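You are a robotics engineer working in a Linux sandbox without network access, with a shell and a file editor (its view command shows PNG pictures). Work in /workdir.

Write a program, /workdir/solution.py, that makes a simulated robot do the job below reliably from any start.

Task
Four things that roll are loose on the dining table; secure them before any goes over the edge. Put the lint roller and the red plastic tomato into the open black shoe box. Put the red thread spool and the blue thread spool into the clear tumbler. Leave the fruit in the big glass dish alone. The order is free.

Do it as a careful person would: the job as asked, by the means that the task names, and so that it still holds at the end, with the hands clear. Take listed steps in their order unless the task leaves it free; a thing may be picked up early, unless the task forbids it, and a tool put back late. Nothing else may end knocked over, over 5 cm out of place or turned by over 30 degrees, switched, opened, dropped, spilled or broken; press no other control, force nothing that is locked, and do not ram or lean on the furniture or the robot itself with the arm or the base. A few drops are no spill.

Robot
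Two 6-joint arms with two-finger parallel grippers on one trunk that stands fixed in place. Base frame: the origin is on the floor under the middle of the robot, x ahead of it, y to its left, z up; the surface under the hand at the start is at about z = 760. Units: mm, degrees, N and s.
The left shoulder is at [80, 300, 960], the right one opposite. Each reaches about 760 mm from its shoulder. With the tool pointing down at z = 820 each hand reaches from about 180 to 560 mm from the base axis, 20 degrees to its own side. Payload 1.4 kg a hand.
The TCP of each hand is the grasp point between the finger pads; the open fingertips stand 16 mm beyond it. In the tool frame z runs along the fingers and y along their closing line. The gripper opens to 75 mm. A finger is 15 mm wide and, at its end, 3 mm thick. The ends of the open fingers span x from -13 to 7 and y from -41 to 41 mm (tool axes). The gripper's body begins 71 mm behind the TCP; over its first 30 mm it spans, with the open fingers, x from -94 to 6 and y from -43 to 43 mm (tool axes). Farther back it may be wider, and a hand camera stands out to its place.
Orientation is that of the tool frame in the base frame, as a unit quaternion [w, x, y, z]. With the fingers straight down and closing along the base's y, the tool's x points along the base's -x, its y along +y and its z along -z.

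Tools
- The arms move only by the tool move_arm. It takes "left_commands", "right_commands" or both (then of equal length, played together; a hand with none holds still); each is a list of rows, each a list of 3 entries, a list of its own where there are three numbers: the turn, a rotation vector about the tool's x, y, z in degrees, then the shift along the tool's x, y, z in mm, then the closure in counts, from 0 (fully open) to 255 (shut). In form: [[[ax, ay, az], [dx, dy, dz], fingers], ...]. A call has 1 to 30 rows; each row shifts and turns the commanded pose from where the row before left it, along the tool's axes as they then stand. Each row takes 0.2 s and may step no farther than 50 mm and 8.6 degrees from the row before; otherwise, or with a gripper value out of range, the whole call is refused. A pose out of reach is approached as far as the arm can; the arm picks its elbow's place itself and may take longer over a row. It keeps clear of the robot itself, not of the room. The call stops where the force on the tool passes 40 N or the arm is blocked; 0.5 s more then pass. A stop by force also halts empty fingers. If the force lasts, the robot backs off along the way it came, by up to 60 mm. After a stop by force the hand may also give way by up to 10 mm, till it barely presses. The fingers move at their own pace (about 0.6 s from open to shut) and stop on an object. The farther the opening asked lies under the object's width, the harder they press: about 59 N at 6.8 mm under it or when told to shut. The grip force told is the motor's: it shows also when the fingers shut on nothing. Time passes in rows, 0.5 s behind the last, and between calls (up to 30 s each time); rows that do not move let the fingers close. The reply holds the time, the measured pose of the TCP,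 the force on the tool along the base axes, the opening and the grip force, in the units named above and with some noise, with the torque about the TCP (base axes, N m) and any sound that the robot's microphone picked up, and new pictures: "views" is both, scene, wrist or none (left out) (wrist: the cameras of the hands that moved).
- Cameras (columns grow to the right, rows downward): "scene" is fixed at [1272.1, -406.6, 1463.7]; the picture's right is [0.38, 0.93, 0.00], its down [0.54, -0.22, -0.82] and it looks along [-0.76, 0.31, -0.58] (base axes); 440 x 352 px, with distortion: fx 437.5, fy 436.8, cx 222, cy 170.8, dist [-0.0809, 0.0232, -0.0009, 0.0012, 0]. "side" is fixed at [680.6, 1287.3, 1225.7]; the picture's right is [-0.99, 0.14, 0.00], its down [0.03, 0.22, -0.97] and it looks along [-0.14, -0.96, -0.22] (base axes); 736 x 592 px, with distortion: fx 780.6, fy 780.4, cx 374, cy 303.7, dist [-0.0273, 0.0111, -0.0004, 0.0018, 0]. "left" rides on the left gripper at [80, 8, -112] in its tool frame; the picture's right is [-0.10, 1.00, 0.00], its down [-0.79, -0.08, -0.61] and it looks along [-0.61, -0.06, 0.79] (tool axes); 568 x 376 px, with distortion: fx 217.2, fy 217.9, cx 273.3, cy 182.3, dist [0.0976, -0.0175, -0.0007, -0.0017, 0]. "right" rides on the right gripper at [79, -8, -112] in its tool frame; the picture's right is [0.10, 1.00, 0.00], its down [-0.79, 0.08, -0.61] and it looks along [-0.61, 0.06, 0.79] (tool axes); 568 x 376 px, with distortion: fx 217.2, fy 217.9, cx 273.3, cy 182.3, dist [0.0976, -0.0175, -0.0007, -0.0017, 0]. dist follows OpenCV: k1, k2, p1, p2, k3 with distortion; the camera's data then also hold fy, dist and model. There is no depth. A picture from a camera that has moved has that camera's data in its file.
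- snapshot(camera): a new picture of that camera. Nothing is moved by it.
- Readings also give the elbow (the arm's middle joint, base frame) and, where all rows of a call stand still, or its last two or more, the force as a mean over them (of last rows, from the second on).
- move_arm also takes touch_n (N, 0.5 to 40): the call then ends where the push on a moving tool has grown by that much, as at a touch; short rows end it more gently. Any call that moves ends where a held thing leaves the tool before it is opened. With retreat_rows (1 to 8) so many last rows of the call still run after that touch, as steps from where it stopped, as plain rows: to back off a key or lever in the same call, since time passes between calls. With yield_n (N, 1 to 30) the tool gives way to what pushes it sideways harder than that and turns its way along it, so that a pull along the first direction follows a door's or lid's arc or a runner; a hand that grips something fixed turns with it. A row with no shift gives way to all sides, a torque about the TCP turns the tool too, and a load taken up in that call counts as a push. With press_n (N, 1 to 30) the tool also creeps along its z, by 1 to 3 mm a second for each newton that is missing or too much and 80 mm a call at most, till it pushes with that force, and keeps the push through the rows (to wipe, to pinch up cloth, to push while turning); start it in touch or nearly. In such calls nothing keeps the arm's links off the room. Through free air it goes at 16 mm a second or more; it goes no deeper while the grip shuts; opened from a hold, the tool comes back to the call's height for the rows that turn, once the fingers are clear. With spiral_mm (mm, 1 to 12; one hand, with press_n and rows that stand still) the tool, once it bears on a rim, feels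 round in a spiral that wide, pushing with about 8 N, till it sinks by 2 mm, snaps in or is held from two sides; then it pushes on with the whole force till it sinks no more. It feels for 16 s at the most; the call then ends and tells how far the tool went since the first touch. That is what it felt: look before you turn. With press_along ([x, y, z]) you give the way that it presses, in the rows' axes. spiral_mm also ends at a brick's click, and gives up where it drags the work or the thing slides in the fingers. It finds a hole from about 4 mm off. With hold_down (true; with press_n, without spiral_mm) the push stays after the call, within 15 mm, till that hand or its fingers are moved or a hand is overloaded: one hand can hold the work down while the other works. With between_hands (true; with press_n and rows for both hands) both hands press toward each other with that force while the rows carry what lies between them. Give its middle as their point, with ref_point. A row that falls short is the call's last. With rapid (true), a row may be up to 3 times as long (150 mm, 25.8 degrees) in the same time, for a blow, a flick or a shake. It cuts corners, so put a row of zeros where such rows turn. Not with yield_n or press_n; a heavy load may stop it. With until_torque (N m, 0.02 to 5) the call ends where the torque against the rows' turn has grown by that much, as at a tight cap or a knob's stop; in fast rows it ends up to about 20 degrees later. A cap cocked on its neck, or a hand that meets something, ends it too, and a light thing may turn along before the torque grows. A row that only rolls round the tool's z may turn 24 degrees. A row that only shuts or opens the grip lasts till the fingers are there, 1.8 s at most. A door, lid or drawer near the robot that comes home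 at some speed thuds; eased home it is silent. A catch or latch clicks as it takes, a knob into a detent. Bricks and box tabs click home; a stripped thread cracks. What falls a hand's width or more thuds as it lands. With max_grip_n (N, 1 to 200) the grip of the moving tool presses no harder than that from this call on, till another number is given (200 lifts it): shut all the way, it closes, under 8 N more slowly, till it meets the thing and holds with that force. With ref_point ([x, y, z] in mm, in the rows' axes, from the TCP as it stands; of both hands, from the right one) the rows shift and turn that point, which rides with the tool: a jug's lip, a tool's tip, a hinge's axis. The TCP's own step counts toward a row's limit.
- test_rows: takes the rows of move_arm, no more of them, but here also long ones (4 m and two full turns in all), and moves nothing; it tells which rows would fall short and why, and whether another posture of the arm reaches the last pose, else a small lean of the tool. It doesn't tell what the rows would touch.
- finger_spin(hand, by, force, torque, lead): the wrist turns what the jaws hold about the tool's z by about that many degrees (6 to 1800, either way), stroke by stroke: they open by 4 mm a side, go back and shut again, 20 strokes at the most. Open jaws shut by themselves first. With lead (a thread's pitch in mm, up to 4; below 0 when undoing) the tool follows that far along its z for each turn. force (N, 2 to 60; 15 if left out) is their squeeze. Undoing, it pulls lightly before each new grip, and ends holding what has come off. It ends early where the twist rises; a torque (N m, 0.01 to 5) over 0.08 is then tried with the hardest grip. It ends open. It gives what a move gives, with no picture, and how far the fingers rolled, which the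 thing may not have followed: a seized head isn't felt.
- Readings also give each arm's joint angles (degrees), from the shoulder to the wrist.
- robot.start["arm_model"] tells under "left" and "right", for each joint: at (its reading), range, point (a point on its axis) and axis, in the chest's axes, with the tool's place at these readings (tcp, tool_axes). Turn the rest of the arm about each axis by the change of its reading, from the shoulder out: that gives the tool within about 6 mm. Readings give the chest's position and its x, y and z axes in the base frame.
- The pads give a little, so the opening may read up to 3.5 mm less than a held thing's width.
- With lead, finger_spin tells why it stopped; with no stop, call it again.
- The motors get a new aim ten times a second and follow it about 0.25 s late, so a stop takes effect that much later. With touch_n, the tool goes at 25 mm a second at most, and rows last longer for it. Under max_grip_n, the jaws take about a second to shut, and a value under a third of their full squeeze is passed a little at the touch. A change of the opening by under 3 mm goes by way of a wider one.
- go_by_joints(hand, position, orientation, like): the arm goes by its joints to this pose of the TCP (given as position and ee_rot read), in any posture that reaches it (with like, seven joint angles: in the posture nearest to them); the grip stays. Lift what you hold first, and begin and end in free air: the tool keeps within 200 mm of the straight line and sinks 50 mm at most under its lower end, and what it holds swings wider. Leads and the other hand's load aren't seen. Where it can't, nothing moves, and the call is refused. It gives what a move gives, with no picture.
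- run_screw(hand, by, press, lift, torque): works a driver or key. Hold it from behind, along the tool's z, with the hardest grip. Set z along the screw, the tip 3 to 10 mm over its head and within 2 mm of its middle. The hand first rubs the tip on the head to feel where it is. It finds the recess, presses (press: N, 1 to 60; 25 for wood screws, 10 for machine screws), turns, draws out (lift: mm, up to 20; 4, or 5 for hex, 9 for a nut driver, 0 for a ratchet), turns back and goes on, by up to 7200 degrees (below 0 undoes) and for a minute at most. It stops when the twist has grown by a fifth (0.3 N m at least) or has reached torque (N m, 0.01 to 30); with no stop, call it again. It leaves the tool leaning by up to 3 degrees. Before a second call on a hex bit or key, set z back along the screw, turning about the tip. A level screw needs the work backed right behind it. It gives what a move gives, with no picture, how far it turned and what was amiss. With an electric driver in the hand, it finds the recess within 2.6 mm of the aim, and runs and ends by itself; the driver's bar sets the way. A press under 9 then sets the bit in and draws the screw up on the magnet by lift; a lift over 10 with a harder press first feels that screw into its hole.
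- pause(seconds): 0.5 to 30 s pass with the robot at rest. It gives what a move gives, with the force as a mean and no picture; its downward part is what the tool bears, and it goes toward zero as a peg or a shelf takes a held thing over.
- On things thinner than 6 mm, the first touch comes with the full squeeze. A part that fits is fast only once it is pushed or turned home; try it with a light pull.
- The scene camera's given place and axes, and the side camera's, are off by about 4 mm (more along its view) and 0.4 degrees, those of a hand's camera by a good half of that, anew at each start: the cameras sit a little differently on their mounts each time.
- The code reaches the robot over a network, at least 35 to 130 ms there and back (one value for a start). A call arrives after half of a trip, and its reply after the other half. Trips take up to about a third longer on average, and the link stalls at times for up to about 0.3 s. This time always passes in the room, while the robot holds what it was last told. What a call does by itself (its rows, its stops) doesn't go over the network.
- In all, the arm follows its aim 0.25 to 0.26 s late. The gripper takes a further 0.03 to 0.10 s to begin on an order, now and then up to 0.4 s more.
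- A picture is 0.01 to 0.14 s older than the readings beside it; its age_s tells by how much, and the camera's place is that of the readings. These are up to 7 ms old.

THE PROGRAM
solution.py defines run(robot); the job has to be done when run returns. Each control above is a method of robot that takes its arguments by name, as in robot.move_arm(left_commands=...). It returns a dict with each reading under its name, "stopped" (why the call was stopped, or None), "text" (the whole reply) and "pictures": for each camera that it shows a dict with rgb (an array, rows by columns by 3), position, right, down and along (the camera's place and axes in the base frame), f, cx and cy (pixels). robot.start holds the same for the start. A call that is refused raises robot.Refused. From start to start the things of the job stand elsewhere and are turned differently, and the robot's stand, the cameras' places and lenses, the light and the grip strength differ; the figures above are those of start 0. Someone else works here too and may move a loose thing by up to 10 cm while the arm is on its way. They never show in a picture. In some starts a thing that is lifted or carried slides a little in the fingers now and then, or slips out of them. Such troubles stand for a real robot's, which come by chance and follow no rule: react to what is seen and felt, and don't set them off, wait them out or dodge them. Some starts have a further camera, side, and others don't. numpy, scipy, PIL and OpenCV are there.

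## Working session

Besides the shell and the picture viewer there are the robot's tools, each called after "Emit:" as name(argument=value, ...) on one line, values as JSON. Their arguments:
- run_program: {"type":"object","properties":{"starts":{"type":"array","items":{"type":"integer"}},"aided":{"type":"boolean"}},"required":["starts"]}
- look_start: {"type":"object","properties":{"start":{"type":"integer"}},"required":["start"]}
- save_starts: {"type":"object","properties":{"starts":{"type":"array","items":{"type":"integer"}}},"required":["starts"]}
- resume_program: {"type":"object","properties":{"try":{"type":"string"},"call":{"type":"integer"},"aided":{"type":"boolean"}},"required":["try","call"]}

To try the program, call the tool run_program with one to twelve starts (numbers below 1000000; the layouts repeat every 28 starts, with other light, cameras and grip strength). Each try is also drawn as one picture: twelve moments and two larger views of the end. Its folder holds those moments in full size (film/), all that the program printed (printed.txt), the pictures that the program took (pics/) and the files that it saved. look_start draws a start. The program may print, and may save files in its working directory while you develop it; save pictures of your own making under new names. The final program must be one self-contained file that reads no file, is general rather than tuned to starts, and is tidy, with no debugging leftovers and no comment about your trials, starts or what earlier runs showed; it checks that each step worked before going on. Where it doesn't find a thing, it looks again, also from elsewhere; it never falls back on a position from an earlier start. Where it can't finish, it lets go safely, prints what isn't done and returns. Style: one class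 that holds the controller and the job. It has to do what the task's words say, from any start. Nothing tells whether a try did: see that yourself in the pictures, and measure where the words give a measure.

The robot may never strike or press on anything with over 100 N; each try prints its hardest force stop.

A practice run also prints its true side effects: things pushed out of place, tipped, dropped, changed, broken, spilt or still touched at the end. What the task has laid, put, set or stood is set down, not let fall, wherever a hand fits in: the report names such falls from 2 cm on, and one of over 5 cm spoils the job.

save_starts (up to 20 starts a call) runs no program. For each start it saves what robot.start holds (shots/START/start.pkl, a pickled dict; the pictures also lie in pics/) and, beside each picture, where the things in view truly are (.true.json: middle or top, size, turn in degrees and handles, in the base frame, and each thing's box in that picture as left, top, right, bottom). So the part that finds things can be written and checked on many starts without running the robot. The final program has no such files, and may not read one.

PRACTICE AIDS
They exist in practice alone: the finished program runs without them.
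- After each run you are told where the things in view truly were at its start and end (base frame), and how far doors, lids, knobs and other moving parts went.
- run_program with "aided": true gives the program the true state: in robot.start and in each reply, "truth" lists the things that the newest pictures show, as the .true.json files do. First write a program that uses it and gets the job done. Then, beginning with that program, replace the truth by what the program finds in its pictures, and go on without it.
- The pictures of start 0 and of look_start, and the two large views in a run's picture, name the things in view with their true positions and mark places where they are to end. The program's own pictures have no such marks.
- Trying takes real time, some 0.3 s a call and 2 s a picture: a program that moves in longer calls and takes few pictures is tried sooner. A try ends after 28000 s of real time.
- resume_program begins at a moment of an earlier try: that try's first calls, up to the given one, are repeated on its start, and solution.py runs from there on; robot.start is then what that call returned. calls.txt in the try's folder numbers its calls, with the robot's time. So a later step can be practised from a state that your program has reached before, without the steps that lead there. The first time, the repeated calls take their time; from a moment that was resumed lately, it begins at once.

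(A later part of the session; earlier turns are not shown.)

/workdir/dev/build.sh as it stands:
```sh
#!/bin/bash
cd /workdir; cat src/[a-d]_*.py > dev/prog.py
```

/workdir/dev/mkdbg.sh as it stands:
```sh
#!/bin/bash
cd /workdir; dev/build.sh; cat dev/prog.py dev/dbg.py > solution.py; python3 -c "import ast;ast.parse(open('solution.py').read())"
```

```bash
cd /workdir; cat src/c_plan.py
```

```text
    # Planning

    def evolve(self, cost, seeds, spread, rounds, keep=24, last=3):
        """Improve the best seeds by random steps; gives the survivors and their costs, best first.

        cost(candidates, limits) may skip its dear part for candidates that are over their limit.
        """
        costs, drift = cost(seeds, None), np.zeros_like(seeds)
        for i in range(rounds):
            order = np.argsort(costs)[:int(keep * (last / keep) ** min(1.5 * i / rounds, 1))]
            seeds, costs, drift = seeds[order], costs[order], drift[order]
            shape = (len(seeds), max(10, 200 // len(seeds)), seeds.shape[1])
            size = np.exp(self.random.uniform(-1.5 - 2 * i / rounds, 0, shape[:2] + (1,)))
            steps = self.random.normal(size=shape) * (self.random.random(shape) < 0.5) * size
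            steps = steps * spread + drift[:, None] * self.random.normal(0.2, 0.4, size.shape)
            kids = (seeds[:, None] + steps).reshape(-1, shape[2])
            marks = cost(kids, np.repeat(costs, shape[1])).reshape(shape[:2])
            rows, best = np.arange(len(seeds)), marks.argmin(1)
            step = steps[rows, best] * (marks[rows, best] < costs)[:, None]
            seeds, drift = seeds + step, 0.7 * drift + step
            costs = np.minimum(costs, marks[rows, best])
        order = np.argsort(costs)
        return seeds[order], costs[order]

    @staticmethod
    def promising(costs, limits):
        """The candidates worth a full rating; the costs of the others are put out of the race."""
        chosen = costs <= (np.sort(costs)[:500][-1] if limits is None else limits)
        costs[~chosen] = np.inf
        return chosen

    def obstacles(self, hand, skip=None):
        """Spheres of the loose things and of the other arm."""
        other = OTHER[hand]
        centres, _ = self.arm_spheres(other, self.joints(other), HAND[[5, -7, -1]])
        spheres = [np.column_stack([centres, np.full(len(centres), 85.0)])]
        return np.vstack(spheres + [self.body(name, self.place[name]) for name in HOME_OF
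                                    if name in self.place and name != skip])

    @staticmethod
    def gap_to_spheres(centres, spheres):
        low, high = centres.reshape(-1, 3).min(0), centres.reshape(-1, 3).max(0)
        away = np.linalg.norm(spheres[:, :3] - np.clip(spheres[:, :3], low, high), axis=1)
        gap = np.full(centres.shape[:-1], 100, np.float32)
        x, y, z = np.moveaxis(centres, -1, 0).astype(np.float32, order="C")
        for a, b, c, radius in spheres[away < spheres[:, 3] + 70].astype(np.float32):
            gap = np.minimum(gap, np.sqrt((x - a) ** 2 + (y - b) ** 2 + (z - c) ** 2) - radius)
        return gap

    def gaps(self, centres, radii, obstacles, solid):
        """Each sphere's distance from the obstacles and containers, these hollow or solid."""
        gap = self.gap_to_spheres(centres, obstacles)
        for name in FLOOR:
            if name in self.place:
                x, y, z = np.moveaxis(apply(inverse(self.place[name]), centres), -1, 0)
                if name == "tumbler":
                    side, above = np.hypot(x, y) - TUMBLER_RADIUS, z - TUMBLER_HEIGHT - 0.5
                else:
                    x, y, above = np.abs(x) - BOX[0] + 1, np.abs(y) - BOX[1] + 1, z - BOX[2]
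                    side = np.where((x > 0) & (y > 0), np.hypot(x, y), np.maximum(x, y))
                side = (side if solid else np.abs(side)) - 1.5
                corner = (side > 0) & (above > 0)
                gap = np.minimum(gap, np.where(corner, np.hypot(side, above),
                                               np.maximum(side, above)))
        return gap - radii

    def arm_gap(self, hand, q, carried, obstacles, solid):
        """The least clearance of the arm at joints q; the table may come a little nearer."""
        centres, radii = self.arm_spheres(hand, q, carried)
        above_table = centres[..., 2] - radii - TABLE
        above_table = np.maximum(above_table, 2 * above_table)
        return np.minimum(self.gaps(centres, radii, obstacles, solid), above_table).min(-1)

    def load(self, name, in_tool):
        """Spheres of a held thing in the tool's frame, for one grip or for many."""
        spheres = self.body(name, np.eye(4))
        centres = apply(in_tool, spheres[:, :3])
        return np.concatenate([centres, 0 * centres[..., :1] + spheres[:, 3:]], -1)

    def load_gap(self, hand, q, load, obstacles, solid):
        centres = apply(forward(hand, q)[0], load[..., :3])
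        return self.gaps(centres, load[..., 3], obstacles, solid).min(-1)

    def route(self, hand, goal):
        """Joints to pass on a clear way to the goal, with whatever the hand holds."""
        start = self.joints(hand)
        carried, obstacles = hand_spheres(self.opening[hand]), self.obstacles(hand)
        if self.held and self.held.hand == hand:
            carried = np.vstack([carried, self.load(self.held.name, self.held.pose)])
        ends = forward(hand, np.stack([start, goal]))[0]
        count = int(np.clip(np.ptp(apply(ends, carried[:, :3]), axis=0).max() / 40, 4, 14))

        def stops(vias):
            return np.stack([start + 0 * vias[:, :6], vias[:, :6], vias[:, 6:],
                             goal + 0 * vias[:, :6]], 1)

        def cost(vias, limits):
            q = between(stops(vias), [count] * 3)
            marks = apply(forward(hand, q)[0], carried[[0, -1], :3])
            length = np.linalg.norm(np.diff(marks, axis=1), axis=-1).mean(-1)
            costs = 0.004 * length.sum(1) + strain(q).mean(1) + 0.002 * np.abs(
                np.diff(q, axis=1)).sum((1, 2))
            if self.held:
                back = np.maximum(origin(ends)[:, 0].min() - marks[:, :, 0, 0], 0)
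                costs += 0.02 * back.mean(1) + 0.004 * (marks[:, :, 0, 2].mean(1) - TABLE)
            live = self.promising(costs, limits)
            if live.any():
                gap = self.arm_gap(hand, q[live], carried, obstacles, True)
                costs[live] += (crowding(gap - 8)[:, 1:] * (length[live] + 5) / 40).sum(1)
            return costs

        direct = np.concatenate([(2 * start + goal) / 3, (start + 2 * goal) / 3])
        way = between(stops(direct[None]), [count] * 3)[0]
        gap = self.arm_gap(hand, way, carried, obstacles, True)
        if gap.min() < min(30, gap[0] - 1, gap[-1] - 1):
            spread = np.tile([6.0, 10, 12, 12, 8, 15], 2)
            lifts = [np.append(joints_for(hand, shift(up * Z_AXIS) @ ends[0]),
                               joints_for(hand, shift(up * Z_AXIS) @ ends[1]))
                     for up in (20, 50, 100, 150)]
            seeds = np.vstack([direct, lifts, direct + spread * self.random.normal(size=(150, 12))])
            vias, _ = self.evolve(cost, seeds, spread, 12, keep=10, last=2)
            way = between(stops(vias[:1]), [count] * 3)[0]
            if self.arm_gap(hand, way, carried, obstacles, True).min() < min(4, gap[0] - 3):
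                raise Hitch("no clear way")
        return way

    def stroke(self, hand, contact, blend, depth, rise):
        """Joints at a contact, at the given depth short of it, and risen clear from there.

        The first piece keeps to the plane of the pads, blend degrees off the fingers' line;
        rise holds how far the second piece goes up, comes back and pitches outward.
        """
        angle = np.radians(blend)
        near = contact @ shift(-depth * np.stack([np.sin(angle), 0 * angle, np.cos(angle)], -1))
        out = unit((origin(contact) - SHOULDER[hand]) * [1, 1, 0])
        clear = nudge(near, np.hstack([rise[:, :1] * Z_AXIS - rise[:, 1:2] * out,
                                       rise[:, 2:] * np.cross(out, Z_AXIS)]))
        return joints_for(hand, np.stack([contact, near, clear], 1))

    def is_lying(self, name):
        return name != "tomato" and abs(self.place[name][2, 2]) < 0.7

    def grasp_poses(self, name, grasps):
        """Tool poses for grasps given as heading, pitch, lean and offset along the thing."""
        heading, pitch, lean = grasps[:, :3].T
        offset = np.clip(grasps[:, 3], -3, 6)
        pose = self.place[name]
        if self.is_lying(name):
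            own = np.degrees(np.arctan2(pose[1, 2], pose[0, 2]))
            heading = own + 180 * np.round((heading - own) / 180)
        spot = origin(pose) + {"lint roller": (40 + 8 * offset[:, None]) * pose[:3, 2],
                               "tomato": (2 + 0.3 * offset[:, None]) * Z_AXIS}.get(
            name, (2 if self.is_lying(name) else 8 + 0.5 * offset[:, None]) * Z_AXIS)
        return (shift(spot) @ turn(2, heading) @ turn(0, lean) @ turn(1, -pitch) @ FINGERS_DOWN
                @ shift(-PAD_CENTRE))

    def grasp_stroke(self, hand, name, grasps):
        rise = np.column_stack([np.full(len(grasps), 50), grasps[:, 5:7]])
        return self.stroke(hand, self.grasp_poses(name, grasps), grasps[:, 4], 45, rise)

    def grasp_cost(self, hand, name, grasps, limits):
        stroke = self.grasp_stroke(hand, name, grasps)
        tools = forward(hand, stroke)[0]
        free_lean = 28 if name == "tomato" or self.is_lying(name) else 5
        seen = apply(inverse(tools[:, 1:] @ self.mount[hand]), origin(self.place[name])[None])
        off_view = np.abs(seen[..., 0, :2] / seen[..., 0, 2:] + [0, 0.3]) - [0.4, 0.22]
        costs = (strain(stroke).max(1) + 10 * np.maximum(off_view, 0).sum((1, 2))
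                 + ((grasps[:, 1:7] / [60, free_lean, 6, 40, 100, 25]) ** 2).sum(1))
        live = self.promising(costs, limits)
        if live.any():
            q, fingers = between(stroke[live], [3, 2]), hand_spheres(GRIPS[name].before)
            obstacles, own = self.obstacles(hand, name), self.body(name, self.place[name])
            load = self.load(name, inverse(tools[live, :1]) @ self.place[name])
            gap = self.arm_gap(hand, q, fingers, obstacles, False)
            gap[:, -1] = self.arm_gap(hand, q[:, -1], fingers, obstacles, True) - 8
            palm = self.gap_to_spheres(apply(tools[live, 0], HAND[:, :3]), own) - HAND[:, 3]
            lifted = self.load_gap(hand, q[:, 1:4], load, obstacles, False)
            costs[live] += (crowding(gap.min(1)) + 0.5 * crowding(palm.min(1) + 4)
                            + 0.3 * crowding(lifted.min(1) + 6))
            if name == "tomato":
                pads = apply(forward(hand, q[:, :4])[0], fingers[:2 * len(FINGER), :3])
                leaf = self.gap_to_spheres(pads, own[1:]).min((1, 2))
                costs[live] += 3 * np.clip(1 - leaf / 16, 0, 1.5)
        return costs

    def release_poses(self, name, in_tool, releases):
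        """Tool poses for releases given as heading, pitch, lean, x, y and the gap underneath."""
        home = HOME_OF[name]
        tool = (turn(2, releases[:, 0]) @ turn(0, releases[:, 2]) @ turn(1, -releases[:, 1])
                @ FINGERS_DOWN)
        thing = tool @ in_tool
        spheres = BODIES[name]
        under = ((thing[:, None, 2, :3] * spheres[:, :3]).sum(-1) - spheres[:, 3]).min(1)
        spot = np.column_stack([releases[:, 3:5], FLOOR[home] - under + 3 + np.abs(releases[:, 5])])
        return shift(apply(self.place[home], spot) - origin(thing)) @ tool

    def release_stroke(self, hand, name, in_tool, releases):
        depth, up = (15, 55) if HOME_OF[name] == "tumbler" else (45, 105)
        rise = np.column_stack([up + releases[:, 9], releases[:, 7:9]])
        contact = self.release_poses(name, in_tool, releases)
        return self.stroke(hand, contact, releases[:, 6], depth, rise)

    def release_cost(self, hand, name, in_tool, rested, releases, limits):
        """The cost of releases, for a thing held at in_tool that rested with this axis upward."""
        stroke = self.release_stroke(hand, name, in_tool, releases)
        thing = forward(hand, stroke[:, 0])[0] @ in_tool
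        home = HOME_OF[name]
        local = inverse(self.place[home]) @ thing
        tipped = np.degrees(np.arccos(np.clip(thing[:, 2, :3] @ rested, -1, 1)))
        costs = strain(stroke).max(1) + ((releases[:, 7:10] / [150, 30, 60]) ** 2).sum(1)
        if home == "tumbler":
            outside = np.hypot(local[:, 0, 3], local[:, 1, 3]) - 16
            costs += (0.03 * local[:, 2, 3] + 0.3 * np.maximum(local[:, 2, 3] - TUMBLER_HEIGHT, 0)
                      + np.maximum(outside, 0) + (tipped / 25) ** 2
                      + (np.linalg.norm(local[:, :2, 3] - self.free_side(), axis=1) / 14) ** 2)
        else:
            fall = local[:, 2, 3] - FLOOR[home] - RESTS[name][0][1]
            if name == "lint roller":
                fall += np.maximum(40 * local[:, 2, 2], 0)
            outside = np.abs(local[:, :2, 3]) - BOX[:2] + 30
            costs += 0.08 * fall + 0.3 * np.maximum(fall - 14, 0) + np.maximum(outside, 0).sum(1)
            if name == "tomato":
                costs += (tipped / 35) ** 2
            else:
                costs += (local[:, 2, 2] / 0.3) ** 2 + (releases[:, 2] / 70) ** 2
                if not self.is_home("tomato"):
                    costs += self.room_cost(hand, local)
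        live = self.promising(costs, limits)
        if live.any():
            q, fingers = between(stroke[live], [3, 5]), hand_spheres(GRIPS[name].after)
            obstacles = self.obstacles(hand, name)
            load = self.load(name, in_tool if in_tool.ndim == 2 else in_tool[live, None])
            gap = self.arm_gap(hand, q, fingers, obstacles, False)
            carried = self.load_gap(hand, q, load, obstacles, False)
            top = np.minimum(self.arm_gap(hand, q[:, -1], fingers, obstacles, True),
                             self.load_gap(hand, q[:, -1:], load, obstacles, True)[:, 0])
            away = apply(inverse(thing[live, None]) @ forward(hand, q[:, 4:])[0], fingers[:, :3])
            leaving = self.gap_to_spheres(away, BODIES[name]) - fingers[:, 3]
            costs[live] += (crowding(gap.min(1)) + crowding(carried.min(1)) + crowding(top - 5)
                            + (0 if home == "tumbler" else crowding(leaving.min((1, 2)) + 10)))
        return costs

    def free_side(self):
        """Where in the tumbler, from its middle, the next spool should go."""
        toward_robot = unit((SHOULDER["right"] - origin(self.place["tumbler"]))[:2])
        for name, home in HOME_OF.items():
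            if home == "tumbler" and self.is_home(name):
                offset = (origin(self.place[name]) - origin(self.place["tumbler"]))[:2]
                return -14 * unit(offset + toward_robot)
        return 14 * toward_robot

    def room_cost(self, hand, local):
        """The cost of laying the roller where the tomato would best be set down."""
        box = self.place["shoe box"]
        spots = self.grid(np.array([[-110, -50], [111, 51]]), 20, 33.0)
        reach = np.linalg.norm(apply(box, spots)[:, :2] - SHOULDER["left"][:2], axis=1)
        centres = apply(local, BODIES["lint roller"][::2, :3])
        apart = np.linalg.norm(spots[:, None] - centres[:, None], axis=-1)
        room = (apart - BODIES["lint roller"][::2, 3]).min(-1)
        return (0.05 * np.maximum(60 - room, 0) + 0.02 * np.maximum(reach - 580, 0)).min(1)

    def release_seeds(self, name, count):
        reach = (14, 14, 70) if HOME_OF[name] == "tumbler" else (125, 65, 20)
        return self.random.uniform([-180, -50, -50, -reach[0], -reach[1], 0, -30, 0, 0, -10],
                                   [180, 70, 50, *reach, 60, 60, 20, 20], (count, 10))

    def move_cost(self, hand, name, moves, limits):
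        """The cost of moves, each a grasp followed by a release."""
        grasps, releases = moves[:, :7], moves[:, 7:]
        in_tool = inverse(self.grasp_poses(name, grasps)) @ self.place[name]
        costs = self.release_cost(hand, name, in_tool, self.place[name][2, :3], releases, limits)
        live = np.isfinite(costs)
        if live.any():
            left = None if limits is None else (limits - costs)[live]
            costs[live] += self.grasp_cost(hand, name, grasps[live], left)
        return costs

    def plan(self, hand, name):
        """The best grasp with a release that suits it."""
        plan = SimpleNamespace(hand=hand, name=name, cost=np.inf)
        if max(np.linalg.norm(origin(self.place[one])[:2] - SHOULDER[hand][:2])
               for one in (name, HOME_OF[name])) > 900:
            return plan
        seeds = self.random.uniform([-180, -45, -25, -3, -20, 0, 0], [180, 60, 25, 6, 30, 60, 15],
                                    (3000, 7))
        if name != "tomato" and not self.is_lying(name):
            seeds[:, 2] = 0
        grasps, costs = self.evolve(partial(self.grasp_cost, hand, name), seeds, GRASP_STEP, 5,
                                    keep=60, last=40)
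        if costs[0] > WORST_COST:
            return plan
        grasps = grasps[costs < costs[0] + 6]
        seeds = np.hstack([grasps[self.random.integers(len(grasps), size=8000)],
                           self.release_seeds(name, 8000)])
        seeds[::2, 8] = seeds[::2, 1]
        moves, costs = self.evolve(partial(self.move_cost, hand, name), seeds, MOVE_STEP, 70, 60)
        plan.cost, plan.grasp, plan.release = costs[0], moves[0, :7], moves[0, 7:]
        return plan

    def revise_grasp(self, plan):
        """Adapt a plan a little to new measurements."""
        first = np.append(plan.grasp, plan.release)

        def cost(moves, limits):
            change = (((moves - first) / MOVE_STEP)[:, :7] ** 2).sum(1) * 2
            return change + self.move_cost(plan.hand, plan.name, moves, limits)

        moves, costs = self.evolve(cost, first[None], MOVE_STEP / 2, 14, keep=1, last=1)
        if costs[0] > 1.5 * plan.cost + 4:
            raise Hitch(f"the grasp of the {plan.name} has to be planned anew")
        plan.grasp, plan.release = moves[0, :7], moves[0, 7:]

    def revise_release(self, afresh):
        """The stroke that sets the held thing down, adapted a little or also searched afresh."""
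        held = self.held
        first, size = held.release, 0.1 if afresh else 1.0

        def cost(releases, limits):
            change = np.minimum(size * (((releases - first) / RELEASE_STEP) ** 2).sum(1),
                                1 if afresh else np.inf)
            return change + self.release_cost(held.hand, held.name, held.pose, held.rested,
                                              releases, limits)

        seeds = np.vstack([first, self.release_seeds(held.name, 6000 if afresh else 0)])
        releases, costs = self.evolve(cost, seeds, RELEASE_STEP, 40 if afresh else 20, keep=30)
        if costs[0] > WORST_COST:
            raise Hitch(f"no good way to set the {held.name} down")
        held.release = releases[0]
        return self.release_stroke(held.hand, held.name, held.pose, releases[:1])[0]

    def viewpoint(self, hand, target, distance, tried=()):
        """Joints from which the hand's camera sees a point well, and their cost."""
        start, fingers = self.joints(hand), hand_spheres(self.opening[hand])
        obstacles, around = self.obstacles(hand), target + 25 * circle(6)

        def cost(q, limits):
            tool = forward(hand, q)[0]
            camera = tool @ self.mount[hand]
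            x, y, z = apply(inverse(camera), target[None])[:, 0].T
            sight = origin(camera) - target
            z = np.maximum(z, 20)
            costs = (strain(q) + (x / z / 0.6) ** 2 + ((y / z + 0.45) / 0.15) ** 2
                     + ((np.linalg.norm(sight, axis=1) - distance) / 90) ** 2
                     + ((unit(sight)[:, 2] - 0.85) / 0.2) ** 2
                     + 6 * self.behind_box(origin(camera)[:, None], around).mean(1)
                     + 0.1 * np.maximum(TABLE + BOX[2] + 45 - tool[:, 2, 3], 0)
                     + (((q - start) / [60, 80, 80, 100, 60, 120]) ** 2).sum(1))
            for eye in tried:
                costs += 4 * np.exp(-np.sum((origin(camera) - eye) ** 2, 1) / 90 ** 2)
            live = self.promising(costs, limits)
            if live.any():
                costs[live] += crowding(self.arm_gap(hand, q[live], fingers, obstacles, True) - 20)
            return costs

        seeds = self.random.uniform([-60, -10, 40, -20, -30, -100], [60, 60, 120, 84, 30, 100],
                                    (3000, 6))
        q, costs = self.evolve(cost, np.vstack([start, seeds]), np.array([8, 8, 10, 12, 10, 25]),
                               14, keep=12)
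        return q[0], costs[0]
```

```bash
cd /workdir; cat src/d_job.py
```

```text
    # Moving

    def send(self, hand, rows, views="none"):
        try:
            self.reading = self.robot.move_arm(**{hand + "_commands": rows}, views=views)
        except self.robot.Refused as refusal:
            self.command[hand] = self.read_tool(hand)
            raise Hitch(f"refused: {refusal}") from refusal
        if self.reading["stopped"] or "out of reach" in self.reading["text"]:
            self.command[hand] = self.read_tool(hand)
        if self.reading["stopped"]:
            raise Hitch(f"stopped: {self.reading['stopped']}")
        if self.held and self.held.hand == hand and not self.grips(hand, self.held.name):
            raise Hitch(f"the {self.held.name} left the fingers")

    def still(self, hand, views="none"):
        self.send(hand, [[[0, 0, 0], [0, 0, 0], self.closure[hand]]], views)

    def grips(self, hand, name):
        return GRIPS[name].least <= self.reading[hand + "_gripper_width"] <= GRIPS[name].most

    def open(self, hand, opening):
        closure = round(255 * (1 - opening / FULL_OPENING))
        self.opening[hand] = opening
        if closure != self.closure[hand]:
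            self.closure[hand] = closure
            self.still(hand)

    def follow(self, hand, way, pace, trim=0.0):
        """Move along a way of joints at pace mm a row, leading each joint by its friction."""
        way = between(np.vstack([self.joints(hand), way]), [4] * len(way))
        side, aims = np.zeros(6), [joints_for(hand, self.command[hand])]
        for q, step in zip(way[1:], np.diff(way, axis=0)):
            side = np.clip(side + step / 0.3, -1, 1)
            aims.append(q - self.joint_error(hand, self.state) + JOINT_LAG * side + trim)
        aims = np.array(aims)
        aims[1:, 2] = np.maximum(aims[1:, 2], STRAIGHTEST_ELBOW)
        poses = forward(hand, aims)[0]
        steps = difference(poses[1:], poses[:-1])
        lengths = np.maximum(np.linalg.norm(steps[:, :3], axis=1) / pace,
                             np.linalg.norm(steps[:, 3:], axis=1) / min(7.0, pace / 3))
        passed = np.append(0, np.cumsum(lengths + 1e-6))
        count = int(passed[-1]) + 1
        times = np.convolve(np.r_[0, np.arange(count + 1), count] / count, [0.5, 0.5], "valid")[1:]
        stops = np.stack([np.interp(times * passed[-1], passed, joint) for joint in aims.T], 1)
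        rows = []
        for pose in forward(hand, stops)[0]:
            step = difference(inverse(self.command[hand]) @ pose, np.eye(4))
            rows.append([step[3:].tolist(), step[:3].tolist(), self.closure[hand]])
            self.command[hand] = pose
        self.let_play(hand, np.linalg.norm(steps * [1, 1, 1, 2, 2, 2], axis=1).sum())
        for first in range(0, len(rows), 30):
            self.send(hand, rows[first:first + 30])

    def settle(self, hand, goal, tolerance):
        """Correct what friction has left of the way to the goal."""
        trim = np.zeros(6)
        for _ in range(4):
            miss = difference(self.tool(hand), forward(hand, goal)[0])
            if np.linalg.norm(miss[:3]) < tolerance and np.linalg.norm(miss[3:]) < 1.5:
                return
            if np.linalg.norm(miss[:3]) > 25:
                raise Hitch("the arm is held up")
            self.follow(hand, goal[None], SLOW, trim)
            trim += np.clip(0.6 * (goal - self.joints(hand)), -0.5, 0.5)

    def travel(self, hand, goal):
        self.follow(hand, self.route(hand, goal)[1:], CARRY if self.held else FAST)

    def back_out(self):
        """Leave a tight place along the stroke that led into it."""
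        if self.way_out:
            hand, stroke = self.way_out
            way = between(stroke, [6, 8])
            apart = np.linalg.norm(origin(forward(hand, way)[0]) - origin(self.tool(hand)), axis=1)
            self.way_out = None
            self.follow(hand, way[min(apart.argmin() + 1, len(way) - 1):], SLOW * 1.5)

    def park(self, hand):
        if np.abs(self.joints(hand) - PARKED[hand]).max() > 8:
            self.travel(hand, PARKED[hand])

    def take_turn(self, hand):
        for other in SHOULDER:
            if other != hand:
                self.park(other)

    # Looking

    def is_home(self, name):
        home = HOME_OF[name]
        if name not in self.place or home not in self.place:
            return False
        return self.contains(home, self.place[name])

    def look(self, hand, wanted=()):
        """Take a picture with a hand and measure all that it shows; gives the names seen."""
        self.still(hand, "wrist")
        return self.study(self.view_of(hand, self.reading["pictures"][hand]), wanted)

    def look_from_scene(self, wanted=()):
        picture = self.robot.snapshot(camera="scene")["pictures"]["scene"]
        return self.study(self.view_of("scene", picture), wanted)

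    def study(self, view, wanted):
        seen = set()
        if self.held and self.held.hand == view.name:
            self.observe_held(view)
        elif view.name in SHOULDER and self.finger_checks[view.name] < 4:
            self.finger_checks[view.name] += 1
            self.observe_fingers(view)
        for name in THINGS:
            if self.held and self.held.name == name:
                continue
            if view.name == "scene" and name == "lint roller" and name not in self.place:
                continue
            doubted = name in wanted or not self.is_sure(name)
            if self.observe(view, name, doubted):
                seen.add(name)
        return seen

    def is_sure(self, name):
        """Whether a hand's camera has confirmed the thing where it is now thought to be."""
        return name in self.place and bool(self.seen_by[name] & set(SHOULDER))

    def look_at(self, target, wanted=(), hands=tuple(SHOULDER), tried=None):
        """Bring a hand's camera to a good view of a point."""
        tried = [] if tried is None else tried
        options = [(*self.viewpoint(hand, target, 310, tried), hand) for hand in hands]
        q, _, hand = min(options, key=lambda option: option[1])
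        if abs(origin(forward(hand, q)[0])[1] - origin(self.tool(OTHER[hand]))[1]) < 330:
            self.park(OTHER[hand])
        self.travel(hand, q)
        tried.append(origin(self.tool(hand) @ self.mount[hand]))
        return self.look(hand, wanted)

    def middle(self, name):
        lift = {"shoe box": BOX[2], "tumbler": 70}.get(name, 0)
        return origin(self.place[name]) + lift * Z_AXIS

    def confirm(self, name, hands=tuple(SHOULDER)):
        """Look at a thing's supposed place from up to three sides; forget it if it isn't there."""
        tried = []
        for _ in range(3):
            if name in self.look_at(self.middle(name), [name], hands, tried):
                return True
        del self.place[name]
        return False

    def find(self, name):
        """Make sure of a thing's place, going over the table with the hands' cameras if need be."""
        if self.is_sure(name) or name in self.place and self.confirm(name):
            return True
        self.look_from_scene([name])
        if name in self.place and self.confirm(name):
            return True
        spots = self.grid(np.array([[420, -400], [701, 401]]), 200, TABLE + 25) * [1, 1, 1]
        last = self.last_known.get(name, np.array([420, 0, TABLE + 25]))
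        spots = [last, *sorted(spots, key=lambda spot: np.linalg.norm(spot - last))]
        tried = []
        for spot in spots:
            if name in self.look_at(spot, [name], tried=tried):
                return True
        return False

    # The job

    def choose(self, names):
        """The plan to carry out next: the first one that is good, or else the best."""
        plans = []
        for name in names:
            plans += [self.plan(hand, name) for hand in SHOULDER]
            best = min(plans, key=lambda plan: plan.cost)
            if best.cost < GOOD_COST:
                break
        return best

    def pick(self, plan):
        """Approach a thing in steps, measuring it anew at each, and take it."""
        hand, name = plan.hand, plan.name
        self.open(hand, GRIPS[name].before)
        stroke = self.grasp_stroke(hand, name, plan.grasp[None])[0]
        self.travel(hand, stroke[2])
        for stage in (2, 1, 0):
            expected = self.place[name]
            if name not in self.look(hand, [name]) and stage:
                self.seen_by[name] = set()
                raise Hitch(f"the {name} is not where it was")
            moved = np.linalg.norm(difference(self.place[name], expected)[:3])
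            if moved > (15, 20, 35)[stage]:
                raise Hitch(f"the {name} has moved")
            if stage:
                self.revise_grasp(plan)
            stroke = self.grasp_stroke(hand, name, plan.grasp[None])[0]
            self.way_out = hand, stroke
            if stage:
                self.follow(hand, stroke[stage - 1][None], SLOW)
            self.settle(hand, stroke[max(stage - 1, 0)], 2.5)
        self.closure[hand] = 255
        self.still(hand)
        self.still(hand)
        self.seen_by[name] = set()
        if not self.grips(hand, name):
            raise Hitch(f"the fingers missed the {name}")
        in_tool = inverse(self.tool(hand)) @ self.place[name]
        self.held = SimpleNamespace(hand=hand, name=name, pose=in_tool, taken_by=stroke,
                                    rested=self.place[name][2, :3], release=plan.release)
        self.last_known[name] = origin(self.place.pop(name))
        self.opening[hand] = self.reading[hand + "_gripper_width"]
        self.follow(hand, stroke[1][None], SLOW)
        self.way_out = None
        self.look(hand)

    def deliver(self):
        """Carry the held thing over its container, measure both there, and set it down inside."""
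        hand, name = self.held.hand, self.held.name
        home = HOME_OF[name]
        for _ in range(4):
            stroke = self.revise_release(True)
            self.travel(hand, stroke[2])
            expected = self.place[home]
            if home not in self.look(hand, [home]) and home not in self.look_from_scene([home]):
                self.look_at(self.middle(home), [home], [hand])
            stroke = self.revise_release(False)
            away = np.linalg.norm(origin(forward(hand, stroke[2])[0] - self.tool(hand)))
            if away < 20 and np.linalg.norm(origin(self.place[home] - expected)) < 15:
                break
        else:
            raise Hitch(f"the {home} could not be measured")
        self.way_out = hand, stroke
        self.follow(hand, stroke[2][None], SLOW)
        self.follow(hand, stroke[1][None], SLOW)
        self.settle(hand, stroke[1], 4)
        self.look(hand)
        stroke = self.revise_release(False)
        self.way_out = hand, stroke
        self.follow(hand, stroke[0][None], SLOW * 0.7)
        self.settle(hand, stroke[0], 3)
        self.let_go()
        self.back_out()
        self.look(hand, [name])

    def let_go(self):
        """Open the fingers where they are, and expect the thing to come to rest just below."""
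        held, self.held = self.held, None
        pose = self.tool(held.hand) @ held.pose
        self.last_known[held.name] = origin(pose)
        self.put(held.name, self.rest_below(held.name, pose), LOOSE_SD / 2)
        self.open(held.hand, GRIPS[held.name].after)
        self.still(held.hand)

    def rest_below(self, name, pose):
        rest, height, _ = RESTS[name][0]
        home = HOME_OF[name]
        floor = TABLE + (FLOOR[home] if self.contains(home, pose) else 0)
        if name == "lint roller":
            rest = turn(2, np.degrees(np.arctan2(pose[1, 2], pose[0, 2]))) @ rest
        return shift(np.append(pose[:2, 3], floor + height)) @ rest

    def recover(self):
        """After a hitch: give up a thing that has slipped out, and get the hands into free air."""
        if self.held and not self.grips(self.held.hand, self.held.name):
            held, self.held = self.held, None
            self.last_known[held.name] = origin(self.tool(held.hand)) * [1, 1, 0] + 785 * Z_AXIS
        for hand in SHOULDER:
            if self.closure[hand] == 255 and not (self.held and self.held.hand == hand):
                self.open(hand, min(FULL_OPENING, self.reading[hand + "_gripper_width"] + 20))
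        self.back_out()

    def put_back(self):
        """Return the held thing to where it was taken from."""
        hand, stroke = self.held.hand, self.held.taken_by
        self.travel(hand, stroke[2])
        self.way_out = hand, stroke
        self.follow(hand, stroke[1::-1], SLOW)
        self.let_go()
        self.back_out()

    def step(self):
        """Do the next piece of work; gives False when there is none left."""
        if self.held:
            self.tries[self.held.name] += 1
            if self.tries[self.held.name] % 4 and self.tries[self.held.name] < MOST_TRIES:
                self.deliver()
            else:
                self.put_back()
            return True
        for name in THINGS:
            if self.tries[name] < MOST_TRIES and not self.find(name):
                self.tries[name] += MOST_TRIES // 2
                return True
        names = [name for name, home in HOME_OF.items() if self.tries[name] < MOST_TRIES
                 and self.is_sure(name) and self.is_sure(home) and not self.is_home(name)]
        if not names:
            return False
        plan = self.choose(names)
        self.tries[plan.name] += 1
        if plan.cost > WORST_COST:
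            self.seen_by[plan.name] = set()
            raise Hitch(f"no good way to move the {plan.name}")
        self.take_turn(plan.hand)
        home = HOME_OF[plan.name]
        if plan.hand not in self.seen_by[home]:
            self.confirm(home, [plan.hand])
            return True
        self.pick(plan)
        return True

    def attempt(self, action, *arguments):
        """Run an action; after a hitch, report it and recover."""
        try:
            return action(*arguments)
        except Hitch as hitch:
            print(f"Hitch: {hitch}")
        for _ in range(2):
            try:
                self.recover()
                break
            except Hitch as hitch:
                print(f"Hitch while recovering: {hitch}")
        return True

    def run(self):
        for name in ("scene", *SHOULDER):
            self.study(self.view_of(name, self.robot.start["pictures"][name]), ())
        for _ in range(MOST_STEPS):
            if not self.attempt(self.step):
                break
        if self.held:
            self.attempt(self.put_back)
        for hand in SHOULDER:
            self.attempt(self.park, hand)
        undone = [name for name in HOME_OF if not (self.is_sure(name) and self.is_home(name))]
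        for name in undone:
            print(f"Not done: the {name} is not known to be in the {HOME_OF[name]}.")
        if not undone:
            print("Done: all four things were seen in their containers.")


def run(robot):
    Job(robot).run()
```

```bash
cd /workdir; dev/mkdbg.sh; cat dev/p1.py; cat dev/vt.py
```

```text
from vt import *
def leaves(yaw):
    L=[]
    for az,rs in((-100,(44,58,72)),(-145,(44,58)),(150,(44,58))):
        for r in rs:
            for da in (-10,10): L.append([r*np.cos(np.radians(az+da)),r*np.sin(np.radians(az+da)),12,6])
    return np.array(L)
def park(job,d):
    job.reading=dict(d)
    for h,sg in(('left',1),('right',-1)):
        T=forward(h,np.array([sg*25,5,100,70,0,0.]))[0]; q=Rotation.from_matrix(T[:3,:3]).as_quat()
        job.reading[h+'_position']=origin(T); job.reading[h+'_ee_rot']=[q[3],*q[:3]]
if __name__=='__main__':
  for s in eval(sys.argv[1]):
    d,T=load(s); tp=truth_poses(T); job=Job(Fake(d)); job.place=dict(tp); job.leaves=leaves(0); park(job,d)
    for n in sys.argv[2].split(',') if len(sys.argv)>2 else HOME_OF:
        t=time.time(); P=[job.plan(h,n) for h in (SHOULDER if n=='lint roller' else ['left'] if n=='tomato' else ['right'])]; p=min(P,key=lambda p:p.cost); h=p.hand
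        if not hasattr(p,'grasp'): print(s,n,'NONE',p.cost); continue
        gs=job.grasp_stroke(h,n,p.grasp[None])[0]; it=inverse(forward(h,gs[0])[0])@job.place[n]
        rs=job.release_stroke(h,n,it,p.release[None])[0]; ob=job.obstacles(h,n)
        g1=job.arm_gap(h,between(gs,[6,6]),hand_spheres(GRIPS[n].before),ob,False).min(); g2=job.arm_gap(h,between(rs,[6,12]),hand_spheres(GRIPS[n].after),ob,False).min()
        g3=job.load_gap(h,between(rs,[6,12]),job.load(n,it),ob,False).min()
        th=forward(h,rs[0])[0]@it
        print(s,n[:4],h[0],np.round([q.cost for q in P],1),'g',p.grasp[1:4].round(0),'r',p.release[1:5].round(0),f'gaps {g1:.0f} {g2:.0f} {g3:.0f} fall {th[2,3]-760-FLOOR[HOME_OF[n]]-RESTS[n][0][1]:.0f} tilt {np.degrees(np.arcsin(th[2,2])):.0f} elb {rs[:,2].min():.0f} roll {gs[0,5]:.0f} {rs[0,5]:.0f} t{time.time()-t:.0f}')
        th=th.copy(); th[2,3]=760+FLOOR[HOME_OF[n]]+RESTS[n][0][1]
        if n=='lint roller': th=shift(origin(th))@turn(2,np.degrees(np.arctan2(th[1,2],th[0,2])))@LYING
        if 'spool' in n: th=shift(origin(th))
        job.place[n]=th; job.inside[n]=HOME_OF[n]
import sys,time; sys.path.insert(0,'/workdir/dev')
import pickle, json
from prog import *
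import prog
from mont import mont
from geo import load
np.set_printoptions(suppress=True,linewidth=200,precision=1)
def truth_poses(T,old={}):
    out={};sp=[t for t in T if t['name']=='thread spool']
    for t in T:
        c=np.array(t['centre'],float)
        if t['name']=='shoe box': out['shoe box']=shift(c*[1,1,0]+[0,0,760])@turn(2,float(t['yaw']))
        if t['name']=='tumbler': out['tumbler']=shift(c*[1,1,0]+[0,0,760])
        if t['name']=='lint roller': out['lint roller']=shift(c)@turn(2,float(t['yaw']))@LYING
        if t['name']=='plastic tomato': out['tomato']=shift(c+[0,0,-4])@turn(2,float(t['yaw']))@shift(np.array([10,21,0.]))
    if len(sp)==2:
        for t,n in zip(sp,('red spool','blue spool')): out[n]=shift(np.array(t['centre'])+[0,0,.5])
    return out
class Fake:
    def __init__(s,start): s.start=start
def draw(job,view,items,sc=1,im=None):
    im=cv2.resize(view.picture['rgb'][...,::-1].copy(),None,fx=sc,fy=sc,interpolation=cv2.INTER_CUBIC)
    for c in cv2.findContours(view.free,cv2.RETR_LIST,cv2.CHAIN_APPROX_SIMPLE)[0]: cv2.polylines(im,[(c*sc).astype(np.int32)],True,(255,128,0))
    for name,pose,col,txt in items:
        P,N,K,S,F=job.outline(view,name,pose[None]); uv=job.project(view,P[0,S[0]])
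        for u in uv: cv2.circle(im,tuple(((u+.5)*sc*16-8).astype(int)),14,col,-1,cv2.LINE_AA,4)
        if txt and len(uv): cv2.putText(im,txt,tuple((uv.min(0)*sc-[0,3]).astype(int)),0,.4,col)
    return im
```

Emit:
run_program(starts=[1,0], aided=true)

```text
start 1: the program ran to its end; ended at 248 s after 119 calls; force stops 0; side effects: lint roller was let fall 2 cm into its place; picture: runs/006_start1/film.png
truly, at the start (base frame, mm): thread spool middle [451.0, -57.0, 781.0], turned 84.0 degrees; tumbler middle [519.0, -331.0, 806.0], turned 164.0 degrees; thread spool middle [439.0, -124.0, 781.0], turned 63.0 degrees; plastic tomato middle [444.0, 404.0, 796.0], turned -11.0 degrees; shoe box middle [678.0, 74.0, 818.0], turned -155.0 degrees; lint roller middle [383.0, 101.0, 785.0], turned -75.0 degrees; roll of the lint roller middle [396.0, 52.0, 785.0], turned to 0.0 degrees (shut 0.0, open 360.0); remote control middle [460.0, -690.0, 769.0], turned -10.0 degrees
truly, at the end (base frame, mm): thread spool middle [528.0, -337.0, 786.0], turned -25.0 degrees; tumbler middle [519.0, -331.0, 806.0], turned 164.0 degrees; thread spool middle [516.0, -319.0, 796.0], turned 124.0 degrees; plastic tomato middle [637.0, 19.0, 784.0], turned 60.0 degrees; shoe box middle [674.0, 80.0, 818.0], turned -157.0 degrees; lint roller middle [738.0, 104.0, 789.0], turned -113.0 degrees
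truly, parts that move: roll of the lint roller turns from 0 (shut) to 360 (open) degrees: 0 at the start, -0.1 to 65.7 on the way, 42.7 at the end
release toma l at [616.4  27.6 802.3] tilt 75
release red  r at [ 521.6 -328.5  851.2] tilt 85
Hitch: the blue spool is not where it was
release blue r at [ 519.  -325.7  854.1] tilt 3
Hitch: no good way to move the lint roller
release lint l at [724.5 131.8 815.2] tilt 20
Done: all four things were seen in their containers.
calls 120 pics 44 t 247.8

start 0: the program ran to its end; ended at 214 s after 111 calls; force stops 0; side effects: none; picture: runs/006_start0/film.png
truly, at the start (base frame, mm): thread spool middle [460.0, -139.0, 781.0], turned 123.0 degrees; tumbler middle [704.0, -250.0, 806.0], turned -129.0 degrees; thread spool middle [441.0, -404.0, 781.0], turned -144.0 degrees; plastic tomato middle [526.0, 351.0, 796.0], turned 134.0 degrees; shoe box middle [702.0, 62.0, 818.0], turned 146.0 degrees; lint roller middle [467.0, 73.0, 785.0], turned -100.0 degrees; roll of the lint roller middle [458.0, 23.0, 785.0], turned to 0.0 degrees (shut 0.0, open 360.0)
truly, at the end (base frame, mm): thread spool middle [700.0, -244.0, 793.0], turned 103.0 degrees; tumbler middle [704.0, -250.0, 806.0], turned -129.0 degrees; thread spool middle [718.0, -257.0, 834.0], turned -80.0 degrees; plastic tomato middle [658.0, 127.0, 785.0], turned 157.0 degrees; shoe box middle [708.0, 70.0, 818.0], turned 143.0 degrees; lint roller middle [766.0, 34.0, 789.0], turned 101.0 degrees
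truly, parts that move: roll of the lint roller turns from 0 (shut) to 360 (open) degrees: 0 at the start, -0.5 to 6.4 on the way, 6.4 at the end
release lint l at [744.4  26.9 804.5] tilt -0
Hitch: the tomato has moved
release toma l at [634.9 107.4 796. ] tilt 77
release red  r at [ 695.4 -250.9  849.2] tilt 80
release blue r at [ 704.6 -252.1  849.9] tilt 73
Done: all four things were seen in their containers.
calls 112 pics 37 t 213.7
```

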